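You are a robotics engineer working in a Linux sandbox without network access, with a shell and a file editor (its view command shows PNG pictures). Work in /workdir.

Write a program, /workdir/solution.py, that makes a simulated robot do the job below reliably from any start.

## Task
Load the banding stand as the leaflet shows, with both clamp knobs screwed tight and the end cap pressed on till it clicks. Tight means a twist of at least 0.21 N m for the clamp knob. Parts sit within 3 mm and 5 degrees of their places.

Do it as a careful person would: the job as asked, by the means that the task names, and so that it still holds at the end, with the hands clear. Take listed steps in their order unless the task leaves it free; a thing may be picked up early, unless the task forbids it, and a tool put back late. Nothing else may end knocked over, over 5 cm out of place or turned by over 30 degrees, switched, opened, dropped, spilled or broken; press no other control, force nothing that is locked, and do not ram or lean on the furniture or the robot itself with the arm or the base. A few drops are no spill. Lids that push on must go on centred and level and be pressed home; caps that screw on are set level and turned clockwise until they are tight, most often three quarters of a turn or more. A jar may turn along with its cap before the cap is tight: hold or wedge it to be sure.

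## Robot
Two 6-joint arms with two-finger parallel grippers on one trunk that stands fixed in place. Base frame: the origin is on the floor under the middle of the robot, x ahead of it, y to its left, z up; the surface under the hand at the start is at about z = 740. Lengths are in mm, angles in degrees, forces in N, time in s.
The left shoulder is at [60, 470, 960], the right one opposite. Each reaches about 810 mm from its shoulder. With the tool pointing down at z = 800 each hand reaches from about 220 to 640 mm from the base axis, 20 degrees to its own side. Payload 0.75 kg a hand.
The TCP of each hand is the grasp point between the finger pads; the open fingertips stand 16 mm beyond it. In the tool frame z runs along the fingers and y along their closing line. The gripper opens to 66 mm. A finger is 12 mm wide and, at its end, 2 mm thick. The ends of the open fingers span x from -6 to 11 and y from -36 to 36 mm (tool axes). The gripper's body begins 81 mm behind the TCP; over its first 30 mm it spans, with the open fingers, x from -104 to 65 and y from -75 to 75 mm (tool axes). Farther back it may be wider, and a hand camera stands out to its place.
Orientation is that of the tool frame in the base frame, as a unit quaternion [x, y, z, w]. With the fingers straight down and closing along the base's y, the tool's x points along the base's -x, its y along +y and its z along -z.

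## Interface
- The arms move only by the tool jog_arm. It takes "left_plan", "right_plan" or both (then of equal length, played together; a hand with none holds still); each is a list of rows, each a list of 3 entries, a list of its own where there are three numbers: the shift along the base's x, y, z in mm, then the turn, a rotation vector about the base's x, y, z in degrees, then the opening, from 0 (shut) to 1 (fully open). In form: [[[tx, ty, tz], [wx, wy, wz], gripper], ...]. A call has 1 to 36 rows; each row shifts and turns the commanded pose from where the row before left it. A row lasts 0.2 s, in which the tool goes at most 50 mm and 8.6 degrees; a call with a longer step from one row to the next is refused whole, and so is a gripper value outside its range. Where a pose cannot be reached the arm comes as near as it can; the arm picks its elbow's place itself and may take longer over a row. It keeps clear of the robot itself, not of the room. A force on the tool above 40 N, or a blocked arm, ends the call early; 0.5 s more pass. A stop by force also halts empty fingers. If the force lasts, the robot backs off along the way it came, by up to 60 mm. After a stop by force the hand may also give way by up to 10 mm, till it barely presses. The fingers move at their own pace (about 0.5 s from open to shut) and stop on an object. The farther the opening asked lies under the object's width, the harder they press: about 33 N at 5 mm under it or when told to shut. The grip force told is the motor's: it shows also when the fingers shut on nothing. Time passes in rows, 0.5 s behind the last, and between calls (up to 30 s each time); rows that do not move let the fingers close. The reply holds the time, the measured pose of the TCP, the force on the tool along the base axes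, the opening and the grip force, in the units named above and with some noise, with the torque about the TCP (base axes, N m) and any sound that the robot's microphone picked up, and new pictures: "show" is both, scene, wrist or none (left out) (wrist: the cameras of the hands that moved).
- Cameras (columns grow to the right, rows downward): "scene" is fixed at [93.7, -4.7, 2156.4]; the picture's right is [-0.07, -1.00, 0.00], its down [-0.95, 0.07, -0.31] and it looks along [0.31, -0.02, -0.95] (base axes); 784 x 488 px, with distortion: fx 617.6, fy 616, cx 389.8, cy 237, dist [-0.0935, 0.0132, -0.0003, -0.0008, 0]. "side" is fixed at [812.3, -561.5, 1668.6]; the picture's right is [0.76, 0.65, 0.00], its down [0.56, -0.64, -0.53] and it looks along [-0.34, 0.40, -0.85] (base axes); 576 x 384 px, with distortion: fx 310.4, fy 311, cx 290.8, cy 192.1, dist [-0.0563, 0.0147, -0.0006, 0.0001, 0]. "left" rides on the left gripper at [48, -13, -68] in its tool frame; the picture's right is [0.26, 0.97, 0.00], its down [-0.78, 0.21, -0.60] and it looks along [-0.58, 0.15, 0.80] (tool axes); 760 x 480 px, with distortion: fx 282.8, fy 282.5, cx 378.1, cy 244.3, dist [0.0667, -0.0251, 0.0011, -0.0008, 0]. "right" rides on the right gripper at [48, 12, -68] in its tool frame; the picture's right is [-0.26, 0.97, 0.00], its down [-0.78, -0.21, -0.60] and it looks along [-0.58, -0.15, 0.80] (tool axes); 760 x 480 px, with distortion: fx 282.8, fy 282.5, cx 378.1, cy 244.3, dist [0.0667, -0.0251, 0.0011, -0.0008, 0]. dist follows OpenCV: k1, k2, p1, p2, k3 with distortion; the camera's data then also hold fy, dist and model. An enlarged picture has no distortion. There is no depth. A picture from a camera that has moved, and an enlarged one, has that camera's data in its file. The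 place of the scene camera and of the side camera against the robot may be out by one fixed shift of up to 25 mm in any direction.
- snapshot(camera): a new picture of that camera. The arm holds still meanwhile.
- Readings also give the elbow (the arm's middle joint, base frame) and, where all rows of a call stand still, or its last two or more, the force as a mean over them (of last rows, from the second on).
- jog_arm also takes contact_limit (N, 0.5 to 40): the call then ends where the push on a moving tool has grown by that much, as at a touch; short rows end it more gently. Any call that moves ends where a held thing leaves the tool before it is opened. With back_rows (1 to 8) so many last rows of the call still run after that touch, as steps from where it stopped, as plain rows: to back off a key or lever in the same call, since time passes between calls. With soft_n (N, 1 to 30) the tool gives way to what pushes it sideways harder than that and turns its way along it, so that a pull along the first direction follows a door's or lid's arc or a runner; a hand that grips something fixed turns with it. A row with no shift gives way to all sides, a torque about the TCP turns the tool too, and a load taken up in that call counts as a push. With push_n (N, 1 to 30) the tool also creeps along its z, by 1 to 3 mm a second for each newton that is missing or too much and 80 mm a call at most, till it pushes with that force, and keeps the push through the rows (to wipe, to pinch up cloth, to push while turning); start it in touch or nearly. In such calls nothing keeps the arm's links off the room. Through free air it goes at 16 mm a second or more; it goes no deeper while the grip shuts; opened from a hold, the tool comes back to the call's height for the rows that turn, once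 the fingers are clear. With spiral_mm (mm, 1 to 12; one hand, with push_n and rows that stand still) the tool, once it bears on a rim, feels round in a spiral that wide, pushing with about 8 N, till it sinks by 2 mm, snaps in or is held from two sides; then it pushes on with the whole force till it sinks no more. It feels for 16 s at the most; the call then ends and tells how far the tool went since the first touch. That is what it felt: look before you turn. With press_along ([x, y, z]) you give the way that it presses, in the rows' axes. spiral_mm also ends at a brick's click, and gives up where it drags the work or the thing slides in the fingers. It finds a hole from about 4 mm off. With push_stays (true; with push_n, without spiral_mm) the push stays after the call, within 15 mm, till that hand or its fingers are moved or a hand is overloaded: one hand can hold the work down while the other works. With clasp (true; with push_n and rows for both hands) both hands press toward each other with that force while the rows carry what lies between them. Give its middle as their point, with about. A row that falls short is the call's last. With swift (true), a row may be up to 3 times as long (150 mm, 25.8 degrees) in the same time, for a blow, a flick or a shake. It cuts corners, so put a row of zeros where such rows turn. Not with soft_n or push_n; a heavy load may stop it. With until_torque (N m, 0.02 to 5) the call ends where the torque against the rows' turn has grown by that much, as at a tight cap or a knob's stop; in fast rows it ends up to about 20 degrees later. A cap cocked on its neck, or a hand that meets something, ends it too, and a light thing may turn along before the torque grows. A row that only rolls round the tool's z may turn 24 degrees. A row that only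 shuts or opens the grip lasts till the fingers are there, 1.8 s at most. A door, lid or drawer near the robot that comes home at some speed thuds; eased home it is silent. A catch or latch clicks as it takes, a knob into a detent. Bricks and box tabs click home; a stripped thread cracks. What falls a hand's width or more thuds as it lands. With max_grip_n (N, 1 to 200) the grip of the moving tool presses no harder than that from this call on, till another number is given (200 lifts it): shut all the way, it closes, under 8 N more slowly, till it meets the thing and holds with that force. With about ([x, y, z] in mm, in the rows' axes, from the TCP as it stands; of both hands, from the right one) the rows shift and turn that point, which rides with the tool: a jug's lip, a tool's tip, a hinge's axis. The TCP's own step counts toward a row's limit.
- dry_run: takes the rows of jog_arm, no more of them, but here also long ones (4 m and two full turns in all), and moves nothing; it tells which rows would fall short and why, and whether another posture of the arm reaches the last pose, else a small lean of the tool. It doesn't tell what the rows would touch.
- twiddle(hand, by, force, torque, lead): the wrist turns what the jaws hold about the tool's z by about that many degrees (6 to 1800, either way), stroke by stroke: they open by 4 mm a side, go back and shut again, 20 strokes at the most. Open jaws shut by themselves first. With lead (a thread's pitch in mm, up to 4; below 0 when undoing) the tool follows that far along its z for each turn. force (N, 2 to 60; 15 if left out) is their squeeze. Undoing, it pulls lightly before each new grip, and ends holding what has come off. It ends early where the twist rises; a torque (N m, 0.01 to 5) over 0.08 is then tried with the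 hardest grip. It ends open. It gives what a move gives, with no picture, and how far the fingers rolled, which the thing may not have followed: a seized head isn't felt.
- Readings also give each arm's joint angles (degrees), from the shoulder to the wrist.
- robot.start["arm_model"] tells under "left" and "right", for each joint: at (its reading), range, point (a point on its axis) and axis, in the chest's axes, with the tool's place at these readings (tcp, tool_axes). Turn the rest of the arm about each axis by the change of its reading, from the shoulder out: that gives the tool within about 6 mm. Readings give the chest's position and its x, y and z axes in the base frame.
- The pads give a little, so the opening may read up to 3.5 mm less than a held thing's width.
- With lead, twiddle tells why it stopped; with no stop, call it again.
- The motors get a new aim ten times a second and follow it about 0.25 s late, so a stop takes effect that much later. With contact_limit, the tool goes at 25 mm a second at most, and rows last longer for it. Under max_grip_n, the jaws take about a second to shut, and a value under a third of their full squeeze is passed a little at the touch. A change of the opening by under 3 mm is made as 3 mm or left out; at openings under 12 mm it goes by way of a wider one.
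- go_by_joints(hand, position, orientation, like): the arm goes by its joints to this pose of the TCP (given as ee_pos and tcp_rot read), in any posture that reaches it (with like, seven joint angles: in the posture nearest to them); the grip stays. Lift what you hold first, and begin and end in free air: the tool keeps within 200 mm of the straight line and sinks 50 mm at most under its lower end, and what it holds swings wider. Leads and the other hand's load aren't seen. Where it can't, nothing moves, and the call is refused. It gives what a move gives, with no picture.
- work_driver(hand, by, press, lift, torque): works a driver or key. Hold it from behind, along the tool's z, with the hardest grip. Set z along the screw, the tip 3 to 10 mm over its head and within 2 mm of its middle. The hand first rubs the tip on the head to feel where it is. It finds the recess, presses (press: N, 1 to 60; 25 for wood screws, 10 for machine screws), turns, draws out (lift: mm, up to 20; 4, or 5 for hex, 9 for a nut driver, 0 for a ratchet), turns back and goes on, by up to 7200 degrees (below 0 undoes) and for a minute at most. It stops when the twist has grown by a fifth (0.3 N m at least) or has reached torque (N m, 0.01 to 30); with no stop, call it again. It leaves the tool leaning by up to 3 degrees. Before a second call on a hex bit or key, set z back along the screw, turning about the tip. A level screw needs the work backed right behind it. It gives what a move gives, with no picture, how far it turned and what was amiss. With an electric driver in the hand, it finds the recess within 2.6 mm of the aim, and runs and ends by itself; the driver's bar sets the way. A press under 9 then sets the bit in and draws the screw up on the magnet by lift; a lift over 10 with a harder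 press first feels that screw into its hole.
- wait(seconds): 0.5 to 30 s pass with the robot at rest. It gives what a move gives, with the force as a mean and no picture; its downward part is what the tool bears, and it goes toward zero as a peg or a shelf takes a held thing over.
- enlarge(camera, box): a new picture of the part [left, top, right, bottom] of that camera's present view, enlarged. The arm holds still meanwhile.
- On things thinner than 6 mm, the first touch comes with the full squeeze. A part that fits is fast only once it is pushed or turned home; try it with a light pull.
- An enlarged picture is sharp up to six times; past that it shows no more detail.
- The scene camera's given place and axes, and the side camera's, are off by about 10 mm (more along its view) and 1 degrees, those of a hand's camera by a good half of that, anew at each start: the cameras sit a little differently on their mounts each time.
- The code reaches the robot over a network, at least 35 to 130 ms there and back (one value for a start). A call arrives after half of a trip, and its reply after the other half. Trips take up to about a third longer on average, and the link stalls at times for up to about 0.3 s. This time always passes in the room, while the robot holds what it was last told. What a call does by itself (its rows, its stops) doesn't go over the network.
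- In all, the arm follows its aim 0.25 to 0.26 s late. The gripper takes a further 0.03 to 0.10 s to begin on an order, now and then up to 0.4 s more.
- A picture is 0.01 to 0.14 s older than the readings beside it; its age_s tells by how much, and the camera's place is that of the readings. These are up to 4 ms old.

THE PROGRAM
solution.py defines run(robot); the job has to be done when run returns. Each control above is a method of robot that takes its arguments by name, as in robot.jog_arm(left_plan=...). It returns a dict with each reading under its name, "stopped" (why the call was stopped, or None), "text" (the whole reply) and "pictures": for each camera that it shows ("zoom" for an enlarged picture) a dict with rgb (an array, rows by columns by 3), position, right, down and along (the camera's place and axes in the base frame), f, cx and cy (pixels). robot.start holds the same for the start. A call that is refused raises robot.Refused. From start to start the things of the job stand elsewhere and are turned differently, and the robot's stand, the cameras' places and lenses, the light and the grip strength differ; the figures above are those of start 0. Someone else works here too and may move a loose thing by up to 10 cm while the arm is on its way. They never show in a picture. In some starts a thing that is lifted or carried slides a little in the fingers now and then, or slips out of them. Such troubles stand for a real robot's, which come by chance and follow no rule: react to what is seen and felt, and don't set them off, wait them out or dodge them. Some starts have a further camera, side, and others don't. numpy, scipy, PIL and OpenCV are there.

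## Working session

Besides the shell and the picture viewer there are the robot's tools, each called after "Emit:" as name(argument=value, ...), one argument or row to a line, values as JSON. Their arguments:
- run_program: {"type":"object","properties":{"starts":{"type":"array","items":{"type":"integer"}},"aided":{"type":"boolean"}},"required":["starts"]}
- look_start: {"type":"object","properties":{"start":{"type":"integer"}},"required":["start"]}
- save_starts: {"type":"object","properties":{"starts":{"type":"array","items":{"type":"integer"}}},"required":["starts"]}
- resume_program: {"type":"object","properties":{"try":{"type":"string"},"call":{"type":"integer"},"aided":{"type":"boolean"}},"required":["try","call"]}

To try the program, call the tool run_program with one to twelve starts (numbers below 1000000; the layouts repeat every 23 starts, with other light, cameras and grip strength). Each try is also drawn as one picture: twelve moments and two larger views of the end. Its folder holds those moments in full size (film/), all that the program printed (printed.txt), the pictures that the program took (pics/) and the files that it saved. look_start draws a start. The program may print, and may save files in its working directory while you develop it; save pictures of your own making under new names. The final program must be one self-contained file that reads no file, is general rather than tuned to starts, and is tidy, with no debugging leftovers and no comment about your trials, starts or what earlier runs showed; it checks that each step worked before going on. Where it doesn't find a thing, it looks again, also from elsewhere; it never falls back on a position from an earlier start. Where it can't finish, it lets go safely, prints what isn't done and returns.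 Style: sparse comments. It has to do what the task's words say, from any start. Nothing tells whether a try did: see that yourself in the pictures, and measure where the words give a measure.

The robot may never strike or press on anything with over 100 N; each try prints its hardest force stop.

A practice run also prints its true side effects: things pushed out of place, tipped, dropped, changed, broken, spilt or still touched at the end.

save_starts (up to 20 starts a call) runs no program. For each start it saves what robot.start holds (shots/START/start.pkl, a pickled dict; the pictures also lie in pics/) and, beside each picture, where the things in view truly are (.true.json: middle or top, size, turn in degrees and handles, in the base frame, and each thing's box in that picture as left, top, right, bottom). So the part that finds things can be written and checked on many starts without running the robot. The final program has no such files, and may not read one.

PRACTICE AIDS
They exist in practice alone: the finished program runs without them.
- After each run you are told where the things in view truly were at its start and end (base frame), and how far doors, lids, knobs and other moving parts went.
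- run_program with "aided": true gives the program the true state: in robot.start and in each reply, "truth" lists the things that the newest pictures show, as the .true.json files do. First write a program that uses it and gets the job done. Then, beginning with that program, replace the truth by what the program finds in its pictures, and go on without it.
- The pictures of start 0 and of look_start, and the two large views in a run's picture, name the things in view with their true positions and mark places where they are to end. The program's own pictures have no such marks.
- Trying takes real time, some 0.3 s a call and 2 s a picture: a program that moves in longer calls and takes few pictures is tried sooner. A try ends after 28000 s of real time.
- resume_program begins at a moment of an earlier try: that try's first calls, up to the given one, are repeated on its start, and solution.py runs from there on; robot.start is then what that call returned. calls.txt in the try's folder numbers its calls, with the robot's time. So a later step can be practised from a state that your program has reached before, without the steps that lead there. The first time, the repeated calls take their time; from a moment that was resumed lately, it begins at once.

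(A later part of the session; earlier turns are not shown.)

View /workdir/runs/002_start0/pics/001_zoom.png

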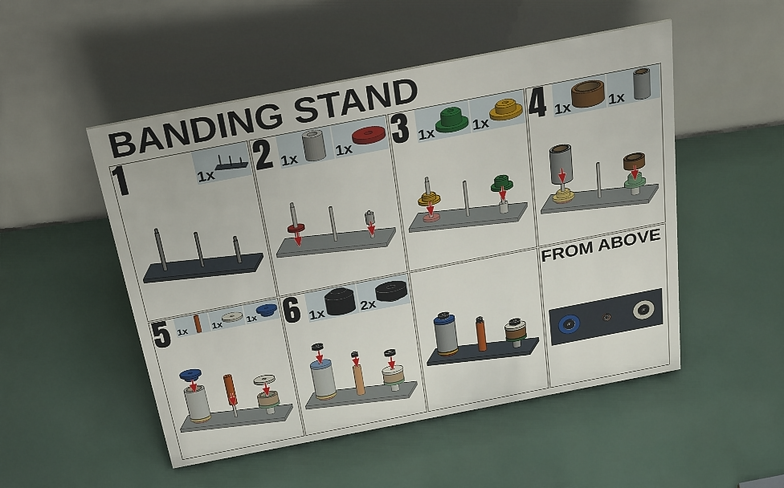

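View /workdir/runs/002_start0/pics/002_zoom.png

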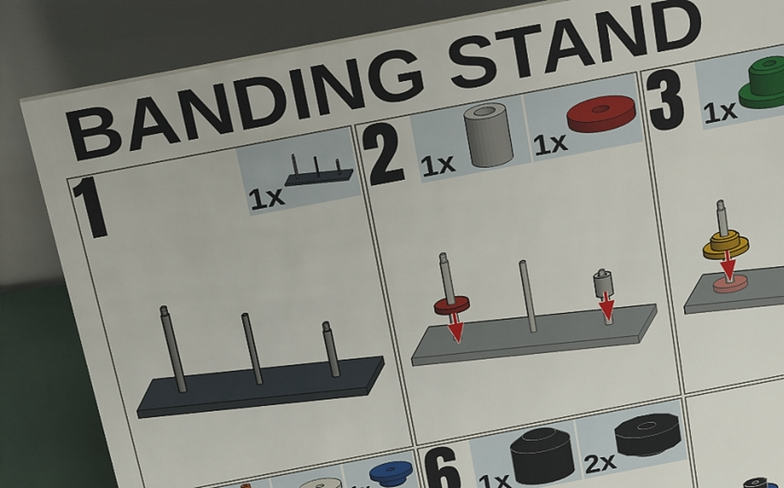

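View /workdir/runs/002_start0/pics/003_zoom.png

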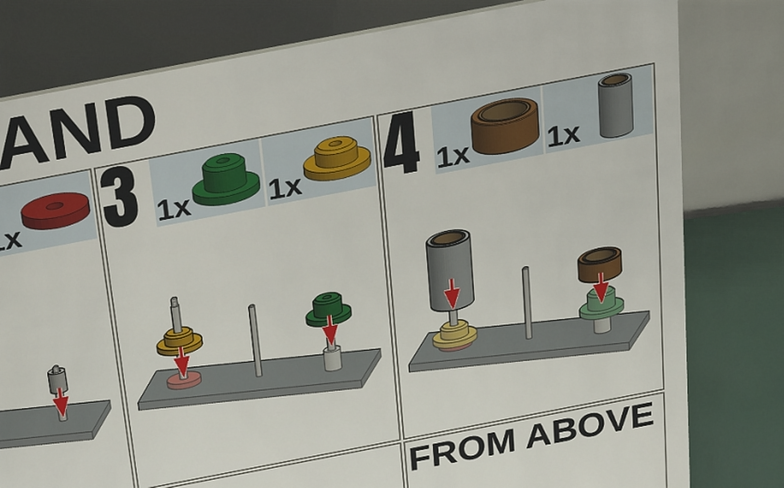

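View /workdir/runs/002_start0/pics/004_zoom.png

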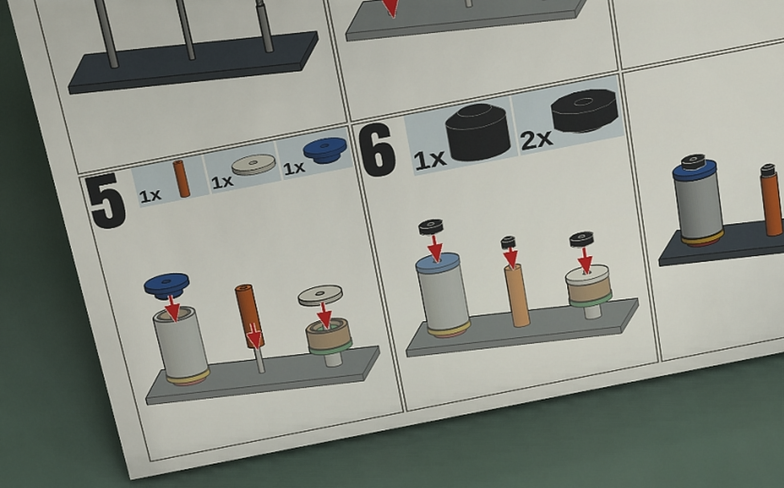

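View /workdir/runs/002_start0/pics/005_zoom.png

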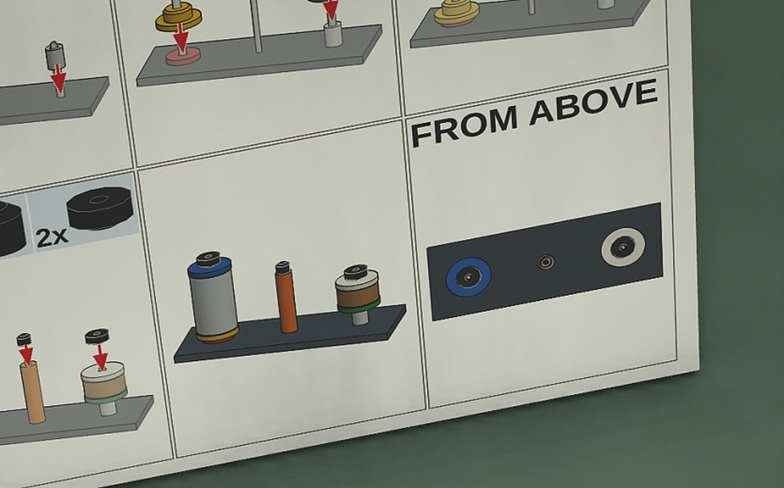

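View /workdir/runs/002_start0/film.png

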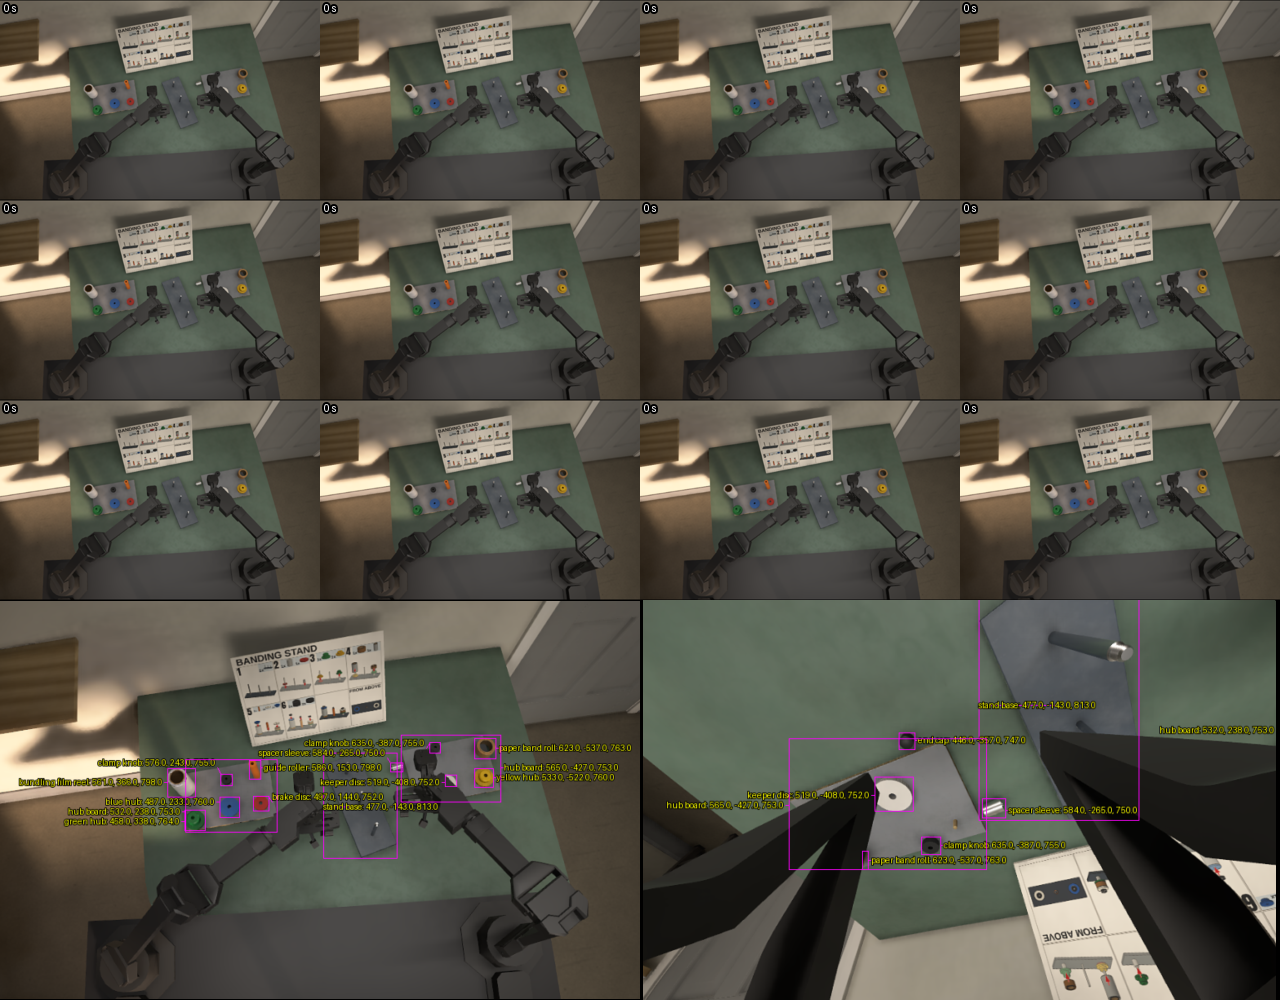

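```bash
cd /workdir; cat > /tmp/a.py <<'E'
import json,glob,pickle
for s in range(12):
    T={}
    for f in glob.glob(f'shots/{s}/pics/*.true.json'):
        for t in json.load(open(f))['things']:
            T[(t['name'],tuple(t['centre']))]=t
    st=pickle.load(open(f'shots/{s}/start.pkl','rb'))
    print('--',s,list(st['pictures']),st['left_ee_pos'],st['right_ee_pos'],st['pictures']['scene']['position'],st['pictures']['scene']['rgb'].shape,st['pictures']['scene']['f'],st['pictures']['left']['f'], st['chest position'])
    for k in sorted(T):
        t=T[k]; print('   ',t['name'],[int(x) for x in t['centre']],t['yaw'],t['tilt'],t['foot_top_z'], t['size'] if s==1 else '', {a:b for a,b in t.items() if a not in('name','centre','size','yaw','tilt','foot_top_z','box')} or '')
E
python3 /tmp/a.py; python3 -c "
import cv2,scipy,numpy,sys;print(cv2.__version__,scipy.__version__,numpy.__version__,sys.version)"; pip list 2>/dev/null | head -50
```

```text
-- 0 ['scene', 'right', 'left', 'side'] [351.3, 2.0, 954.6] [386.4, -275.1, 977.5] [  93.7   -4.7 2156.4] (488, 784, 3) 617.6 282.8 [0.1, 0.1, 959.8]
    blue hub [487, 233, 760] -84.0 0 [748.0, 772.0]  
    brake disc [497, 144, 752] -84.0 0 [748.0, 756.0]  
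    bundling film reel [561, 366, 798] -160.0 0 [748.0, 848.0]  
    clamp knob [576, 243, 755] 96.0 0 [748.0, 763.0]  
    clamp knob [635, -387, 755] 9.0 0 [748.0, 763.0]  
    end cap [446, -357, 747] -162.0 0 [740.0, 755.0]  
    green hub [458, 338, 764] 151.0 0 [748.0, 780.0]  
    guide roller [586, 153, 798] -84.0 0 [748.0, 848.0]  
    hub board [532, 238, 753] -84.0 0 [740.0, 766.0]  
    hub board [565, -427, 753] -82.0 0 [740.0, 766.0]  
    keeper disc [519, -408, 752] 29.0 0 [748.0, 756.0]  
    paper band roll [623, -537, 763] -103.0 0 [748.0, 778.0]  
    spacer sleeve [584, -265, 750] -166.0 90 [736.0, 765.0]  
    stand base [477, -143, 813] 17.0 0 [740.0, 885.0]  
    yellow hub [533, -522, 760] -82.0 0 [748.0, 772.0]  
-- 1 ['scene', 'right', 'left', 'side'] [280.8, 65.6, 1084.1] [398.8, -365.1, 1074.9] [   3.7   95.3 2114.5] (488, 784, 3) 617.6 282.8 [0.1, 0.0, 960.0]
    blue hub [479, 297, 760] -93.0 0 [748.0, 772.0] [58.0, 58.0, 24.0] 
    brake disc [474, 207, 752] -93.0 0 [748.0, 756.0] [44.0, 44.0, 8.0] 
    bundling film reel [640, 365, 795] -165.0 12 [738.0, 851.0] [56.0, 56.0, 100.0] 
    clamp knob [396, -262, 753] 123.0 38 [733.0, 772.0] [32.0, 32.0, 15.0] 
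    clamp knob [569, 292, 755] 87.0 0 [748.0, 763.0] [32.0, 32.0, 15.0] 
    end cap [442, -410, 755] 2.0 0 [748.0, 763.0] [18.0, 18.0, 15.0] 
    green hub [464, 404, 764] -33.0 0 [748.0, 780.0] [58.0, 58.0, 32.0] 
    guide roller [564, 202, 798] -93.0 0 [748.0, 848.0] [22.0, 22.0, 100.0] 
    hub board [488, -345, 753] -93.0 0 [740.0, 766.0] [260.0, 180.0, 26.0] 
    keeper disc [433, -484, 750] 28.0 11 [738.0, 761.0] [58.0, 58.0, 8.0] 
    paper band roll [551, -253, 763] -150.0 0 [748.0, 778.0] [56.0, 56.0, 30.0] 
    spacer sleeve [447, -214, 763] -78.0 0 [748.0, 778.0] [22.0, 22.0, 30.0] 
    stand base [516, -26, 813] -93.0 0 [740.0, 885.0] [300.0, 110.0, 146.0] 
    yellow hub [533, -388, 760] 61.0 0 [748.0, 772.0] [58.0, 58.0, 24.0] 
-- 2 ['scene', 'right', 'left', 'side'] [339.9, 92.4, 1036.0] [359.4, -211.8, 1039.1] [ 144.    24.7 2168.2] (488, 784, 3) 617.6 282.8 [0.0, -0.0, 960.0]
    blue hub [477, 344, 760] -69.0 0 [748.0, 772.0]  
    brake disc [509, 260, 752] -69.0 0 [748.0, 756.0]  
    bundling film reel [553, 466, 798] -15.0 0 [748.0, 848.0]  
    clamp knob [561, 376, 755] 111.0 0 [748.0, 763.0]  
    clamp knob [642, -278, 755] 116.0 0 [748.0, 763.0]  
    end cap [475, -441, 747] -85.0 0 [740.0, 755.0]  
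    green hub [422, 479, 761] -155.0 11 [740.0, 783.0]  
    guide roller [593, 292, 798] -69.0 0 [748.0, 848.0]  
    hub board [519, 360, 753] -69.0 0 [740.0, 766.0]  
    hub board [568, -289, 753] -85.0 0 [740.0, 766.0]  
    keeper disc [520, -232, 752] 129.0 0 [748.0, 756.0]  
    paper band roll [656, -393, 763] -141.0 0 [748.0, 778.0]  
    spacer sleeve [663, -147, 755] -33.0 0 [740.0, 770.0]  
    stand base [550, 31, 813] -85.0 0 [740.0, 885.0]  
    yellow hub [537, -412, 760] 61.0 0 [748.0, 772.0]  
-- 3 ['scene', 'right', 'left', 'side'] [280.3, 68.0, 1083.0] [393.7, -268.2, 1022.3] [ 777.7 -228.9 1817.1] (488, 784, 3) 428.9 282.8 [-0.0, 0.0, 959.9]
    blue hub [506, 273, 760] -78.0 0 [748.0, 772.0]  
    brake disc [525, 185, 752] -78.0 0 [748.0, 756.0]  
    bundling film reel [560, 404, 798] -158.0 0 [748.0, 848.0]  
    clamp knob [443, 322, 753] -174.0 38 [736.0, 769.0]  
    clamp knob [512, -236, 752] 23.0 37 [733.0, 770.0]  
    end cap [577, -331, 755] 79.0 0 [748.0, 763.0]  
    green hub [433, 402, 762] 10.0 12 [740.0, 784.0]  
    guide roller [613, 204, 798] -78.0 0 [748.0, 848.0]  
    hub board [565, -373, 753] -89.0 0 [740.0, 766.0]  
    keeper disc [482, -381, 752] -60.0 0 [748.0, 756.0]  
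    paper band roll [661, -498, 760] -170.0 12 [737.0, 783.0]  
    spacer sleeve [619, -353, 763] 96.0 0 [748.0, 778.0]  
    stand base [551, -43, 813] -89.0 0 [740.0, 885.0]  
    yellow hub [495, -503, 760] 158.0 0 [748.0, 772.0]  
-- 4 ['scene', 'right', 'left', 'side'] [349.8, 34.0, 954.1] [407.1, -414.7, 995.0] [ 167.4  142.  1782.7] (488, 784, 3) 543.2 282.8 [0.1, -0.1, 960.0]
    blue hub [506, 197, 760] -94.0 0 [748.0, 772.0]  
    brake disc [500, 107, 752] -94.0 0 [748.0, 756.0]  
    bundling film reel [659, 316, 795] 11.0 12 [738.0, 851.0]  
    clamp knob [416, -326, 755] -69.0 0 [748.0, 763.0]  
    clamp knob [596, 191, 755] 86.0 0 [748.0, 763.0]  
    end cap [565, -403, 755] 87.0 0 [748.0, 763.0]  
    green hub [520, 339, 762] -32.0 12 [738.0, 786.0]  
    guide roller [590, 101, 798] -94.0 0 [748.0, 848.0]  
    hub board [489, -451, 753] -95.0 0 [740.0, 766.0]  
    hub board [551, 194, 753] -94.0 0 [740.0, 766.0]  
    keeper disc [414, -408, 752] 98.0 0 [748.0, 756.0]  
    paper band roll [558, -533, 763] -162.0 0 [748.0, 778.0]  
    spacer sleeve [487, -573, 763] 10.0 0 [748.0, 778.0]  
    stand base [526, -133, 813] -95.0 0 [740.0, 885.0]  
    yellow hub [411, -545, 760] -18.0 0 [748.0, 772.0]  
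-- 5 ['scene', 'right', 'left', 'side'] [348.5, 46.1, 975.6] [450.7, -360.8, 1040.4] [ 768.  -102.4 1834.1] (488, 784, 3) 579.2 282.8 [0.0, -0.2, 959.9]
    blue hub [500, 190, 760] -88.0 0 [748.0, 772.0]  
    brake disc [503, 100, 752] -88.0 0 [748.0, 756.0]  
    bundling film reel [595, 348, 794] 69.0 11 [738.0, 850.0]  
    clamp knob [419, 334, 747] 175.0 0 [740.0, 755.0]  
    clamp knob [626, -399, 755] -105.0 0 [748.0, 763.0]  
    end cap [665, -507, 755] 75.0 0 [748.0, 763.0]  
    green hub [497, 280, 764] -88.0 0 [748.0, 780.0]  
    guide roller [593, 104, 798] -88.0 0 [748.0, 848.0]  
    hub board [545, 192, 753] -88.0 0 [740.0, 766.0]  
    hub board [572, -448, 753] -85.0 0 [740.0, 766.0]  
    keeper disc [469, -478, 749] -69.0 11 [739.0, 760.0]  
    paper band roll [589, -594, 760] -161.0 11 [739.0, 781.0]  
    spacer sleeve [536, -380, 763] 52.0 0 [748.0, 778.0]  
    stand base [554, -129, 813] -87.0 0 [740.0, 885.0]  
    yellow hub [456, -583, 752] -117.0 0 [740.0, 764.0]  
-- 6 ['scene', 'right', 'left', 'side'] [351.4, 11.4, 954.6] [336.9, -298.5, 1065.6] [ 261.7   68.7 1779.3] (488, 784, 3) 603.8 282.8 [0.2, -0.0, 960.0]
    blue hub [510, 213, 760] -94.0 0 [748.0, 772.0]  
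    brake disc [504, 124, 752] -94.0 0 [748.0, 756.0]  
    bundling film reel [628, 296, 798] 95.0 0 [748.0, 848.0]  
    clamp knob [600, 207, 755] 86.0 0 [748.0, 763.0]  
    clamp knob [628, -309, 752] -6.0 34 [735.0, 768.0]  
    end cap [582, -325, 755] -111.0 0 [748.0, 763.0]  
    green hub [483, 296, 764] 89.0 0 [748.0, 780.0]  
    guide roller [594, 118, 798] -94.0 0 [748.0, 848.0]  
    hub board [555, 210, 753] -94.0 0 [740.0, 766.0]  
    hub board [591, -450, 753] -87.0 0 [740.0, 766.0]  
    keeper disc [624, -404, 752] -112.0 0 [748.0, 756.0]  
    paper band roll [493, -458, 761] -43.0 15 [737.0, 786.0]  
    spacer sleeve [507, -351, 763] 108.0 0 [748.0, 778.0]  
    stand base [521, -177, 813] -168.0 0 [740.0, 885.0]  
    yellow hub [521, -577, 760] 65.0 0 [748.0, 772.0]  
-- 7 ['scene', 'right', 'left', 'side'] [286.1, 33.0, 1053.7] [385.1, -287.5, 1060.6] [ 326.9 -350.6 2181.4] (488, 784, 3) 544.8 282.8 [-0.1, 0.1, 959.9]
    blue hub [441, 215, 760] -74.0 0 [748.0, 772.0]  
    brake disc [466, 129, 752] -74.0 0 [748.0, 756.0]  
    bundling film reel [502, 327, 798] -74.0 0 [748.0, 848.0]  
    clamp knob [527, 241, 755] 106.0 0 [748.0, 763.0]  
    clamp knob [536, -336, 755] -130.0 0 [748.0, 763.0]  
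    end cap [628, -329, 755] 48.0 0 [748.0, 763.0]  
    green hub [404, 320, 764] -139.0 0 [748.0, 780.0]  
    guide roller [552, 154, 798] -74.0 0 [748.0, 848.0]  
    hub board [484, 228, 753] -74.0 0 [740.0, 766.0]  
    hub board [559, -443, 753] -83.0 0 [740.0, 766.0]  
    keeper disc [476, -417, 752] -161.0 0 [748.0, 756.0]  
    paper band roll [633, -544, 763] -80.0 0 [748.0, 778.0]  
    spacer sleeve [461, -347, 763] -114.0 0 [748.0, 778.0]  
    stand base [532, -124, 813] -83.0 0 [740.0, 885.0]  
    yellow hub [491, -587, 759] 62.0 15 [737.0, 781.0]  
-- 8 ['scene', 'right', 'left', 'side'] [351.3, 7.0, 954.2] [373.8, -295.0, 1038.9] [ 667.  -157.1 1847.7] (488, 784, 3) 496.6 282.8 [-0.0, -0.1, 959.8]
    blue hub [486, 270, 760] -91.0 0 [748.0, 772.0]  
    brake disc [485, 180, 752] -91.0 0 [748.0, 756.0]  
    bundling film reel [577, 359, 798] -91.0 0 [748.0, 848.0]  
    clamp knob [548, -357, 755] -22.0 0 [748.0, 763.0]  
    clamp knob [640, 399, 747] 101.0 0 [740.0, 755.0]  
    end cap [639, -367, 747] -56.0 0 [740.0, 755.0]  
    green hub [462, 409, 762] -146.0 14 [737.0, 788.0]  
    guide roller [575, 179, 798] -91.0 0 [748.0, 848.0]  
    hub board [519, -385, 753] -91.0 0 [740.0, 766.0]  
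    hub board [531, 269, 753] -91.0 0 [740.0, 766.0]  
    keeper disc [429, -356, 752] -36.0 16 [737.0, 767.0]  
    paper band roll [562, -514, 763] -22.0 0 [748.0, 778.0]  
    spacer sleeve [634, -409, 750] 89.0 90 [736.0, 765.0]  
    stand base [482, -96, 813] 9.0 0 [740.0, 885.0]  
    yellow hub [477, -491, 760] -177.0 0 [748.0, 772.0]  
-- 9 ['scene', 'right', 'left', 'side'] [351.1, -15.0, 954.4] [369.9, -391.2, 1002.4] [ 282.9  -23.5 1831.5] (488, 784, 3) 617.6 282.8 [-0.2, -0.1, 960.0]
    blue hub [489, 180, 760] -83.0 0 [748.0, 772.0]  
    brake disc [500, 91, 752] -83.0 0 [748.0, 756.0]  
    bundling film reel [604, 278, 798] 172.0 0 [748.0, 848.0]  
    clamp knob [543, -321, 753] -35.0 38 [733.0, 772.0]  
    clamp knob [578, 191, 755] 97.0 0 [748.0, 763.0]  
    end cap [649, -390, 755] -9.0 0 [748.0, 763.0]  
    green hub [457, 327, 761] 65.0 10 [738.0, 783.0]  
    guide roller [589, 102, 798] -83.0 0 [748.0, 848.0]  
    hub board [533, 185, 753] -83.0 0 [740.0, 766.0]  
    hub board [571, -456, 753] -86.0 0 [740.0, 766.0]  
    keeper disc [455, -336, 749] -141.0 10 [738.0, 760.0]  
    paper band roll [584, -546, 763] -61.0 0 [748.0, 778.0]  
    spacer sleeve [677, -476, 755] -11.0 0 [740.0, 770.0]  
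    stand base [502, -215, 813] 2.0 0 [740.0, 885.0]  
    yellow hub [504, -460, 760] -137.0 0 [748.0, 772.0]  
-- 10 ['scene', 'right', 'left', 'side'] [350.8, 15.2, 954.7] [356.6, -374.6, 1057.3] [ 182.9  142.8 1796.8] (488, 784, 3) 581.6 282.8 [-0.0, -0.1, 960.0]
    blue hub [480, 190, 760] -87.0 0 [748.0, 772.0]  
    brake disc [485, 100, 752] -87.0 0 [748.0, 756.0]  
    bundling film reel [620, 323, 795] 51.0 12 [738.0, 851.0]  
    clamp knob [570, 195, 755] 93.0 0 [748.0, 763.0]  
    clamp knob [649, -386, 747] -137.0 0 [740.0, 755.0]  
    end cap [536, -323, 755] -177.0 0 [748.0, 763.0]  
    green hub [436, 317, 764] -109.0 0 [748.0, 780.0]  
    guide roller [574, 105, 798] -87.0 0 [748.0, 848.0]  
    hub board [525, 192, 753] -87.0 0 [740.0, 766.0]  
    hub board [544, -448, 753] -88.0 0 [740.0, 766.0]  
    keeper disc [438, -388, 749] 92.0 11 [740.0, 759.0]  
    paper band roll [607, -581, 762] 85.0 16 [739.0, 785.0]  
    spacer sleeve [580, -292, 750] 0.0 90 [736.0, 765.0]  
    stand base [485, -157, 813] -179.0 0 [740.0, 885.0]  
    yellow hub [465, -498, 760] 126.0 0 [748.0, 772.0]  
-- 11 ['scene', 'right', 'left', 'side'] [287.3, 19.2, 1047.8] [395.7, -309.1, 1051.9] [ 234.5   67.6 1812.7] (488, 784, 3) 617.6 282.8 [0.2, 0.1, 959.9]
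    blue hub [550, 250, 760] -83.0 0 [748.0, 772.0]  
    brake disc [562, 160, 752] -83.0 0 [748.0, 756.0]  
    bundling film reel [666, 348, 798] 69.0 0 [748.0, 848.0]  
    clamp knob [633, -309, 755] 83.0 0 [748.0, 763.0]  
    clamp knob [640, 261, 755] 97.0 0 [748.0, 763.0]  
    end cap [600, -435, 755] -130.0 0 [748.0, 763.0]  
    green hub [489, 375, 763] -76.0 15 [737.0, 788.0]  
    guide roller [651, 172, 798] -83.0 0 [748.0, 848.0]  
    hub board [543, -414, 753] -93.0 0 [740.0, 766.0]  
    keeper disc [519, -359, 752] 111.0 0 [748.0, 756.0]  
    paper band roll [612, -521, 763] -113.0 0 [748.0, 778.0]  
    spacer sleeve [607, -369, 763] 83.0 0 [748.0, 778.0]  
    stand base [518, -158, 813] -178.0 0 [740.0, 885.0]  
    yellow hub [455, -515, 760] -10.0 0 [748.0, 772.0]  
4.12.0 1.16.1 2.3.5 3.13.15 (main, Aug  5 2026, 12:25:43) [GCC 15.3.0]
```

```bash
cd /workdir; mkdir -p v; cat > /tmp/m.py <<'E'
import sys
from PIL import Image
out=sys.argv[1]; cols=int(sys.argv[2]); fs=sys.argv[3:]
ims=[Image.open(f).convert('RGB') for f in fs]
w=max(i.width for i in ims);h=max(i.height for i in ims)
M=Image.new('RGB',(w*cols,h*((len(ims)+cols-1)//cols)))
for k,i in enumerate(ims): M.paste(i,(k%cols*w,k//cols*h))
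M.save(out)
E
cp /tmp/m.py m.py
python3 m.py v/a.png 2 shots/{1,2,3,4,5,6}/pics/000_scene.png; python3 m.py v/b.png 2 shots/{7,8,9,10,11,0}/pics/000_scene.png
```

```text
(no output)
```

View /workdir/v/a.png

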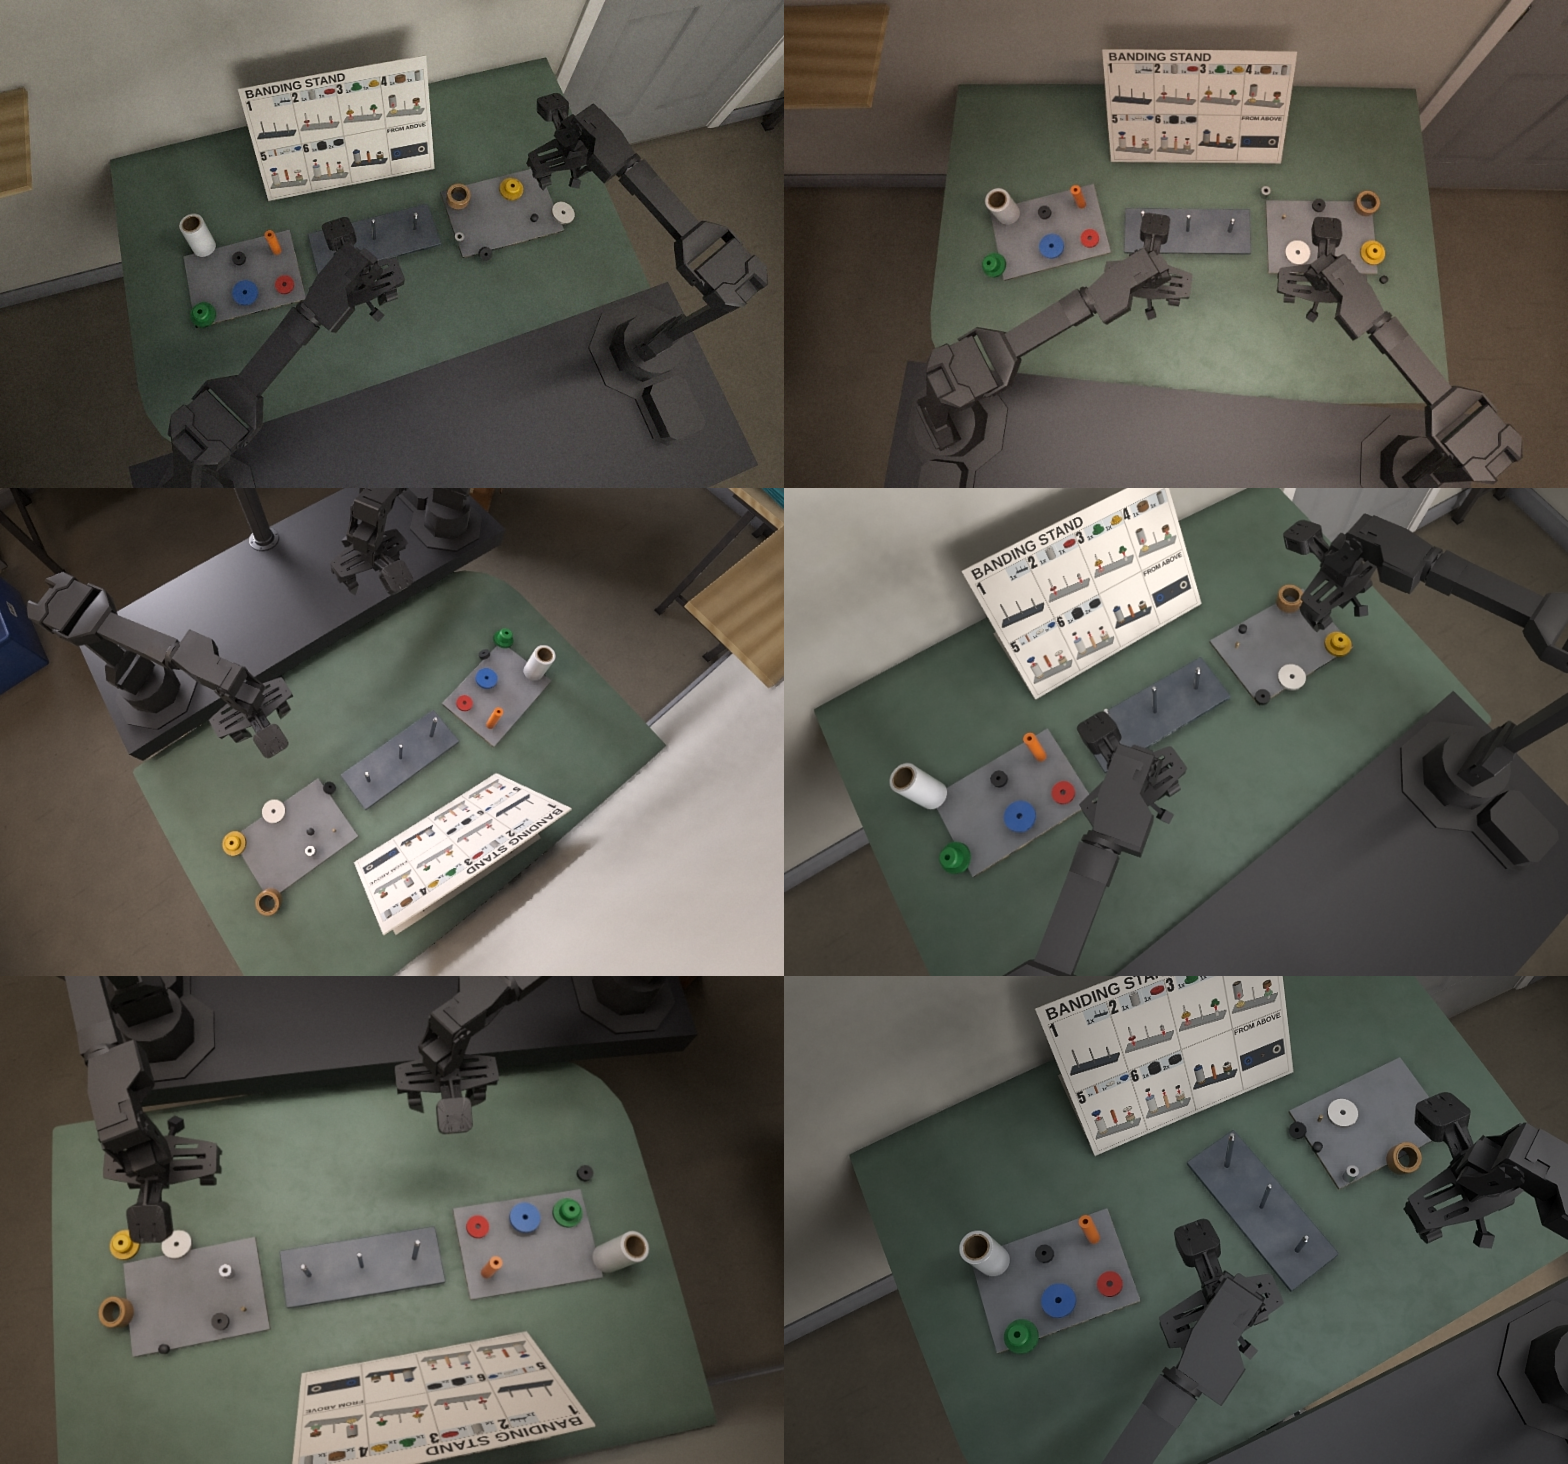

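View /workdir/v/b.png

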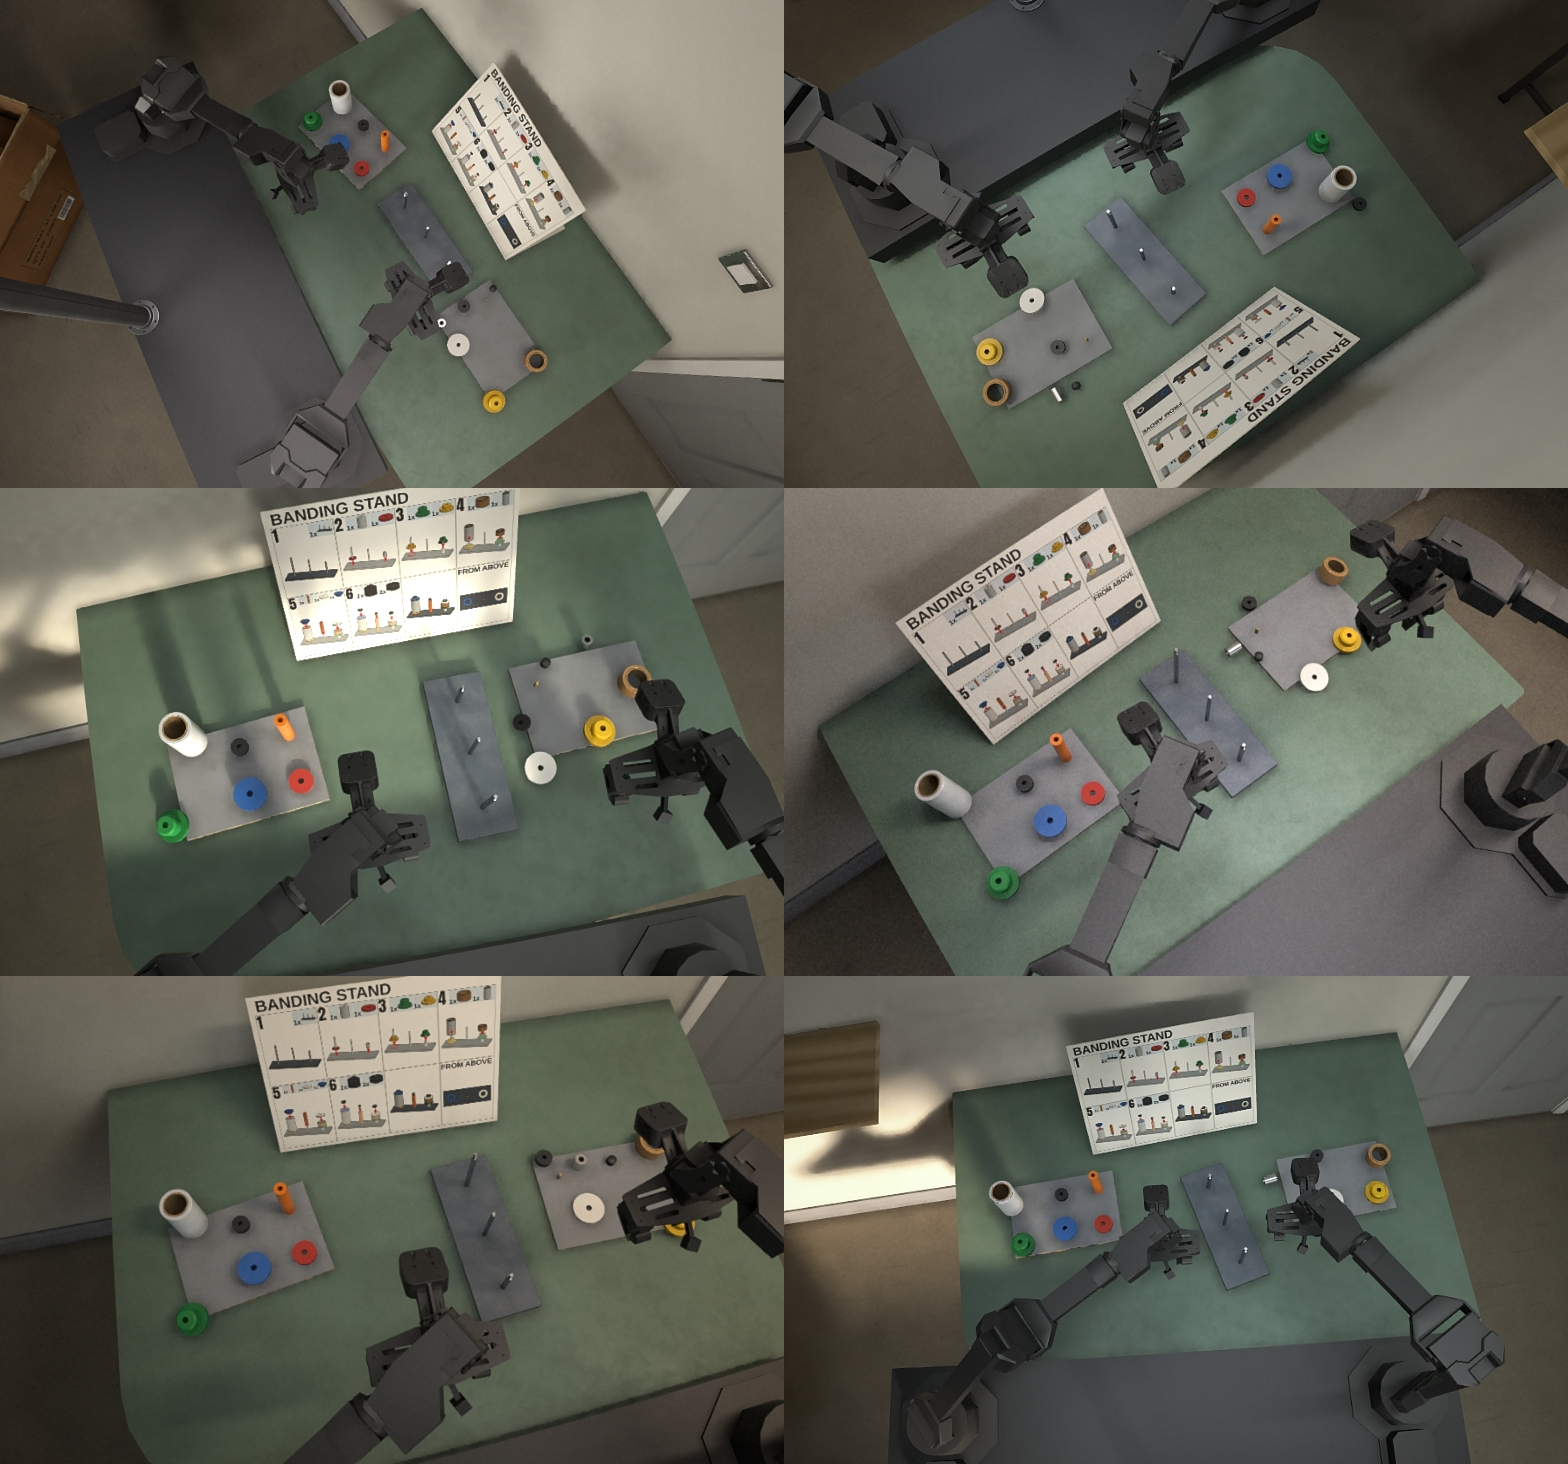

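```bash
cd /workdir; cat > solution.py <<'E'
import numpy as np, pickle, time, os
from PIL import Image
from scipy.spatial.transform import Rotation as Rot
np.set_printoptions(precision=2, suppress=True, linewidth=200)
def tool_R(az, tilt, roll=0):
    R0=np.diag([-1.,1,-1])
    return Rot.from_euler('z',az,degrees=True).as_matrix()@Rot.from_euler('y',-tilt,degrees=True).as_matrix()@R0@Rot.from_euler('z',roll,degrees=True).as_matrix()
def run(robot):
    print(os.getcwd(), os.listdir('.'))
    st={'r':robot.start}
    log=[]
    def pose(h):
        r=st['r']; return np.array(r[h+'_ee_pos']),Rot.from_quat(r[h+'_tcp_rot']).as_matrix()
    def jog(h,rows,**k):
        t=time.time()
        r=robot.jog_arm(**{h+'_plan':rows},**k); st['r']=r
        log.append({a:b for a,b in r.items() if a!='pictures'})
        return r
    def move(h,p,R,g=1,show='none'):
        p0,R0=pose(h); d=np.array(p)-p0; w=Rot.from_matrix(R@R0.T).as_rotvec(degrees=True)
        n=int(max(np.linalg.norm(d)/40,np.linalg.norm(w)/8))+1
        t=time.time()
        r=jog(h,[[list(d/n),list(w/n),g]]*n,show=show)
        p1,R1=pose(h)
        print(h,'err',p1-p,Rot.from_matrix(R1@R.T).as_rotvec(degrees=True),r['stopped'],r['t'],r[h+'_contact_force'],r[h+'_joint angles'],round(time.time()-t,2))
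        return r
    r=move('left',[330,300,1000],tool_R(-30,0))
    print(r['text'])
    for i in range(2): move('left',[330,300,1000],tool_R(-30,0))
    move('right',[400,-200,950],tool_R(40,30))
    move('right',[400,-200,950],tool_R(40,30))
    r=move('right',[400,-200,950],tool_R(40,30),show='both')
    print(r['text'])
    for ax in range(3):
        for s in [1]*6+[-1]*10+[1]*4:
            d=np.zeros(3); d[ax]=s
            p0,R0=pose('right')
            r=jog('right',[[list(d),[0,0,0],1]],show='none')
            p1,R1=pose('right')
            print(ax,s,p1-p0,Rot.from_matrix(R1@R0.T).as_rotvec(degrees=True),r['right_contact_force'],r['right_joint angles'],r['t'])
    move('right',[460,-170,880],tool_R(40,45),show='wrist')
    move('right',[460,-170,880],tool_R(40,45),g=0,show='wrist')
    move('left',[440,250,850],tool_R(-30,20),show='wrist')
    move('left',[500,250,850],tool_R(-30,20),show='both')
    pickle.dump(log,open('log.pkl','wb'))
E
```

```text
(no output)
```

Emit:
run_program(
  starts=[1],
  aided=true,
)

```text
start 1: the program ran to its end; ended at 58 s after 70 calls; force stops 0; side effects: none; picture: runs/003_start1/film.png
truly, at the start (base frame, mm): stand base middle [516.0, -26.0, 813.0], turned -93.0 degrees; brake disc middle [474.0, 207.0, 752.0], turned -93.0 degrees; yellow hub middle [533.0, -388.0, 760.0], turned 61.0 degrees; bundling film reel middle [640.0, 365.0, 795.0], turned -165.0 degrees; blue hub middle [479.0, 297.0, 760.0], turned -93.0 degrees; guide roller middle [564.0, 202.0, 798.0], turned -93.0 degrees; spacer sleeve middle [447.0, -214.0, 763.0], turned -78.0 degrees; green hub middle [464.0, 404.0, 764.0], turned -33.0 degrees; paper band roll middle [551.0, -253.0, 763.0], turned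 -150.0 degrees; keeper disc middle [433.0, -484.0, 750.0], turned 28.0 degrees; clamp knob middle [569.0, 292.0, 755.0], turned 87.0 degrees; clamp knob middle [396.0, -262.0, 753.0], turned 123.0 degrees; end cap middle [442.0, -410.0, 755.0], turned 2.0 degrees; hub board middle [488.0, -345.0, 753.0], turned -93.0 degrees
truly, at the end (base frame, mm): stand base middle [516.0, -26.0, 813.0], turned -93.0 degrees; brake disc middle [474.0, 207.0, 752.0], turned -93.0 degrees; yellow hub middle [533.0, -388.0, 760.0], turned 61.0 degrees; bundling film reel middle [640.0, 365.0, 795.0], turned -165.0 degrees; blue hub middle [479.0, 297.0, 760.0], turned -93.0 degrees; guide roller middle [564.0, 202.0, 798.0], turned -93.0 degrees; spacer sleeve middle [447.0, -214.0, 763.0], turned -78.0 degrees; green hub middle [464.0, 404.0, 764.0], turned -33.0 degrees; paper band roll middle [551.0, -253.0, 763.0], turned -150.0 degrees; keeper disc middle [433.0, -484.0, 750.0], turned 28.0 degrees; clamp knob middle [569.0, 292.0, 755.0], turned 87.0 degrees; clamp knob middle [396.0, -262.0, 753.0], turned 123.0 degrees; end cap middle [442.0, -410.0, 755.0], turned 2.0 degrees; hub board middle [524.0, 294.0, 753.0], turned -93.0 degrees; hub board middle [488.0, -345.0, 753.0], turned -93.0 degrees; leaflet middle [770.0, -31.0, 873.0], turned -96.0 degrees
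.1, 33.1, -3.3] 37.3
2 1 [-0.4 -0.3 -0.5] [-0.05  0.13 -0.03] [-0.9, 0.4, -1.9] [37.8, 2.0, 0.0, 116.2, 2.1, 33.2, -3.3] 38.0
2 1 [-0.1 -0.1  0.1] [-0.04  0.1   0.01] [-1.1, -0.7, -2.7] [37.8, 2.0, 0.0, 116.2, 2.1, 33.4, -3.3] 38.8
2 1 [-0.2 -0.1  0.2] [-0.17  0.06  0.09] [-0.2, 0.4, -2.5] [37.8, 1.9, 0.0, 116.1, 2.1, 33.6, -3.3] 39.5
2 1 [-0.5 -0.4  0.1] [-0.08  0.21  0.02] [1.1, 0.7, -2.4] [37.8, 1.9, 0.0, 116.1, 2.1, 33.8, -3.3] 40.3
2 1 [0.6 0.5 0.8] [0. 0. 0.] [1.0, 0.7, -3.0] [37.8, 1.9, 0.0, 115.9, 2.1, 34.0, -3.3] 41.1
2 1 [-0.3 -0.1  0.6] [ 0.04 -0.1  -0.01] [0.8, 1.4, -2.6] [37.8, 1.8, 0.0, 115.9, 2.1, 34.0, -3.3] 41.8
2 -1 [-0.1  0.   0.1] [0. 0. 0.] [0.4, 0.5, -2.3] [37.8, 1.8, 0.0, 115.9, 2.1, 34.0, -3.3] 42.6
2 -1 [0.3 0.2 0.4] [ 0.04 -0.1  -0.01] [-1.3, 0.9, -1.8] [37.8, 1.8, 0.0, 115.8, 2.1, 34.0, -3.3] 43.3
2 -1 [0.  0.2 0. ] [0. 0. 0.] [-0.4, 0.0, -1.8] [37.9, 1.8, 0.0, 115.8, 2.0, 34.0, -3.2] 44.1
2 -1 [0.5 0.3 0.3] [ 0.08 -0.21 -0.02] [0.6, 0.6, -1.6] [37.9, 1.8, 0.0, 115.8, 2.0, 33.8, -3.2] 44.9
2 -1 [0.9 0.6 0.6] [ 0.19 -0.2   0.04] [1.3, 1.0, 0.3] [37.9, 1.8, 0.0, 115.8, 2.0, 33.5, -3.2] 45.6
2 -1 [0.6 0.6 0.5] [ 0.22 -0.19 -0.06] [0.3, 0.1, 0.8] [37.9, 1.8, 0.0, 115.8, 2.0, 33.2, -3.2] 46.4
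2 -1 [0.7 0.7 0.5] [ 0.22 -0.28 -0.  ] [1.9, 0.9, 1.1] [37.9, 1.8, 0.0, 115.8, 2.0, 32.9, -3.2] 47.1
2 -1 [0.4 0.3 0.2] [ 0.05 -0.13  0.03] [0.0, 0.3, 0.5] [37.9, 1.8, 0.0, 115.8, 2.0, 32.7, -3.2] 47.9
2 -1 [0.1 0.1 0.1] [0. 0. 0.] [1.0, 0.6, 1.2] [37.9, 1.8, 0.0, 115.8, 2.0, 32.7, -3.3] 48.6
2 -1 [0. 0. 0.] [0. 0. 0.] [-0.1, 0.8, 0.2] [37.9, 1.8, 0.0, 115.8, 2.0, 32.7, -3.3] 49.4
2 1 [-0.3 -0.3 -0.4] [0. 0. 0.] [0.8, 0.2, 0.7] [37.9, 1.8, 0.0, 115.9, 2.0, 32.7, -3.3] 50.1
2 1 [-0.2 -0.1 -0.2] [0. 0. 0.] [0.7, 0.0, 0.6] [37.9, 1.8, 0.0, 116.0, 2.0, 32.7, -3.3] 50.9
2 1 [-0.1 -0.1 -0.1] [-0.15  0.09 -0.05] [1.7, 0.2, -0.1] [37.9, 1.8, 0.0, 116.0, 2.0, 32.7, -3.3] 51.7
2 1 [-0.3 -0.5 -0.2] [-0.04  0.1   0.01] [0.8, 0.4, -1.1] [37.9, 1.8, 0.0, 116.0, 2.0, 32.9, -3.3] 52.5
right err [-5.3 -0.1  9.4] [-0.99  0.22  0.96] None 53.8 [-0.6, -0.9, 0.5] [36.0, 15.0, 0.0, 117.3, 39.9, 4.8, -43.8] 1.16
right err [-2.3  0.   4. ] [-0.25  0.4  -0.05] None 55.0 [-0.5, -0.8, 0.5] [35.9, 16.0, 0.0, 117.3, 50.8, 3.7, -53.6] 1.11
left err [-7.7 -3.  -1.1] [ 0.44 -0.16 -0.05] None 56.6 [-1.0, 1.7, 0.4] [31.3, 15.8, 0.0, 114.9, -1.7, 29.5, 2.5] 1.41
left err [ 0.9  2.8 -1. ] [-0.41 -0.4   0.29] None 57.6 [-2.9, 2.0, 0.5] [25.6, 24.1, 0.0, 101.2, 2.6, 34.4, -6.0] 1.25
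```

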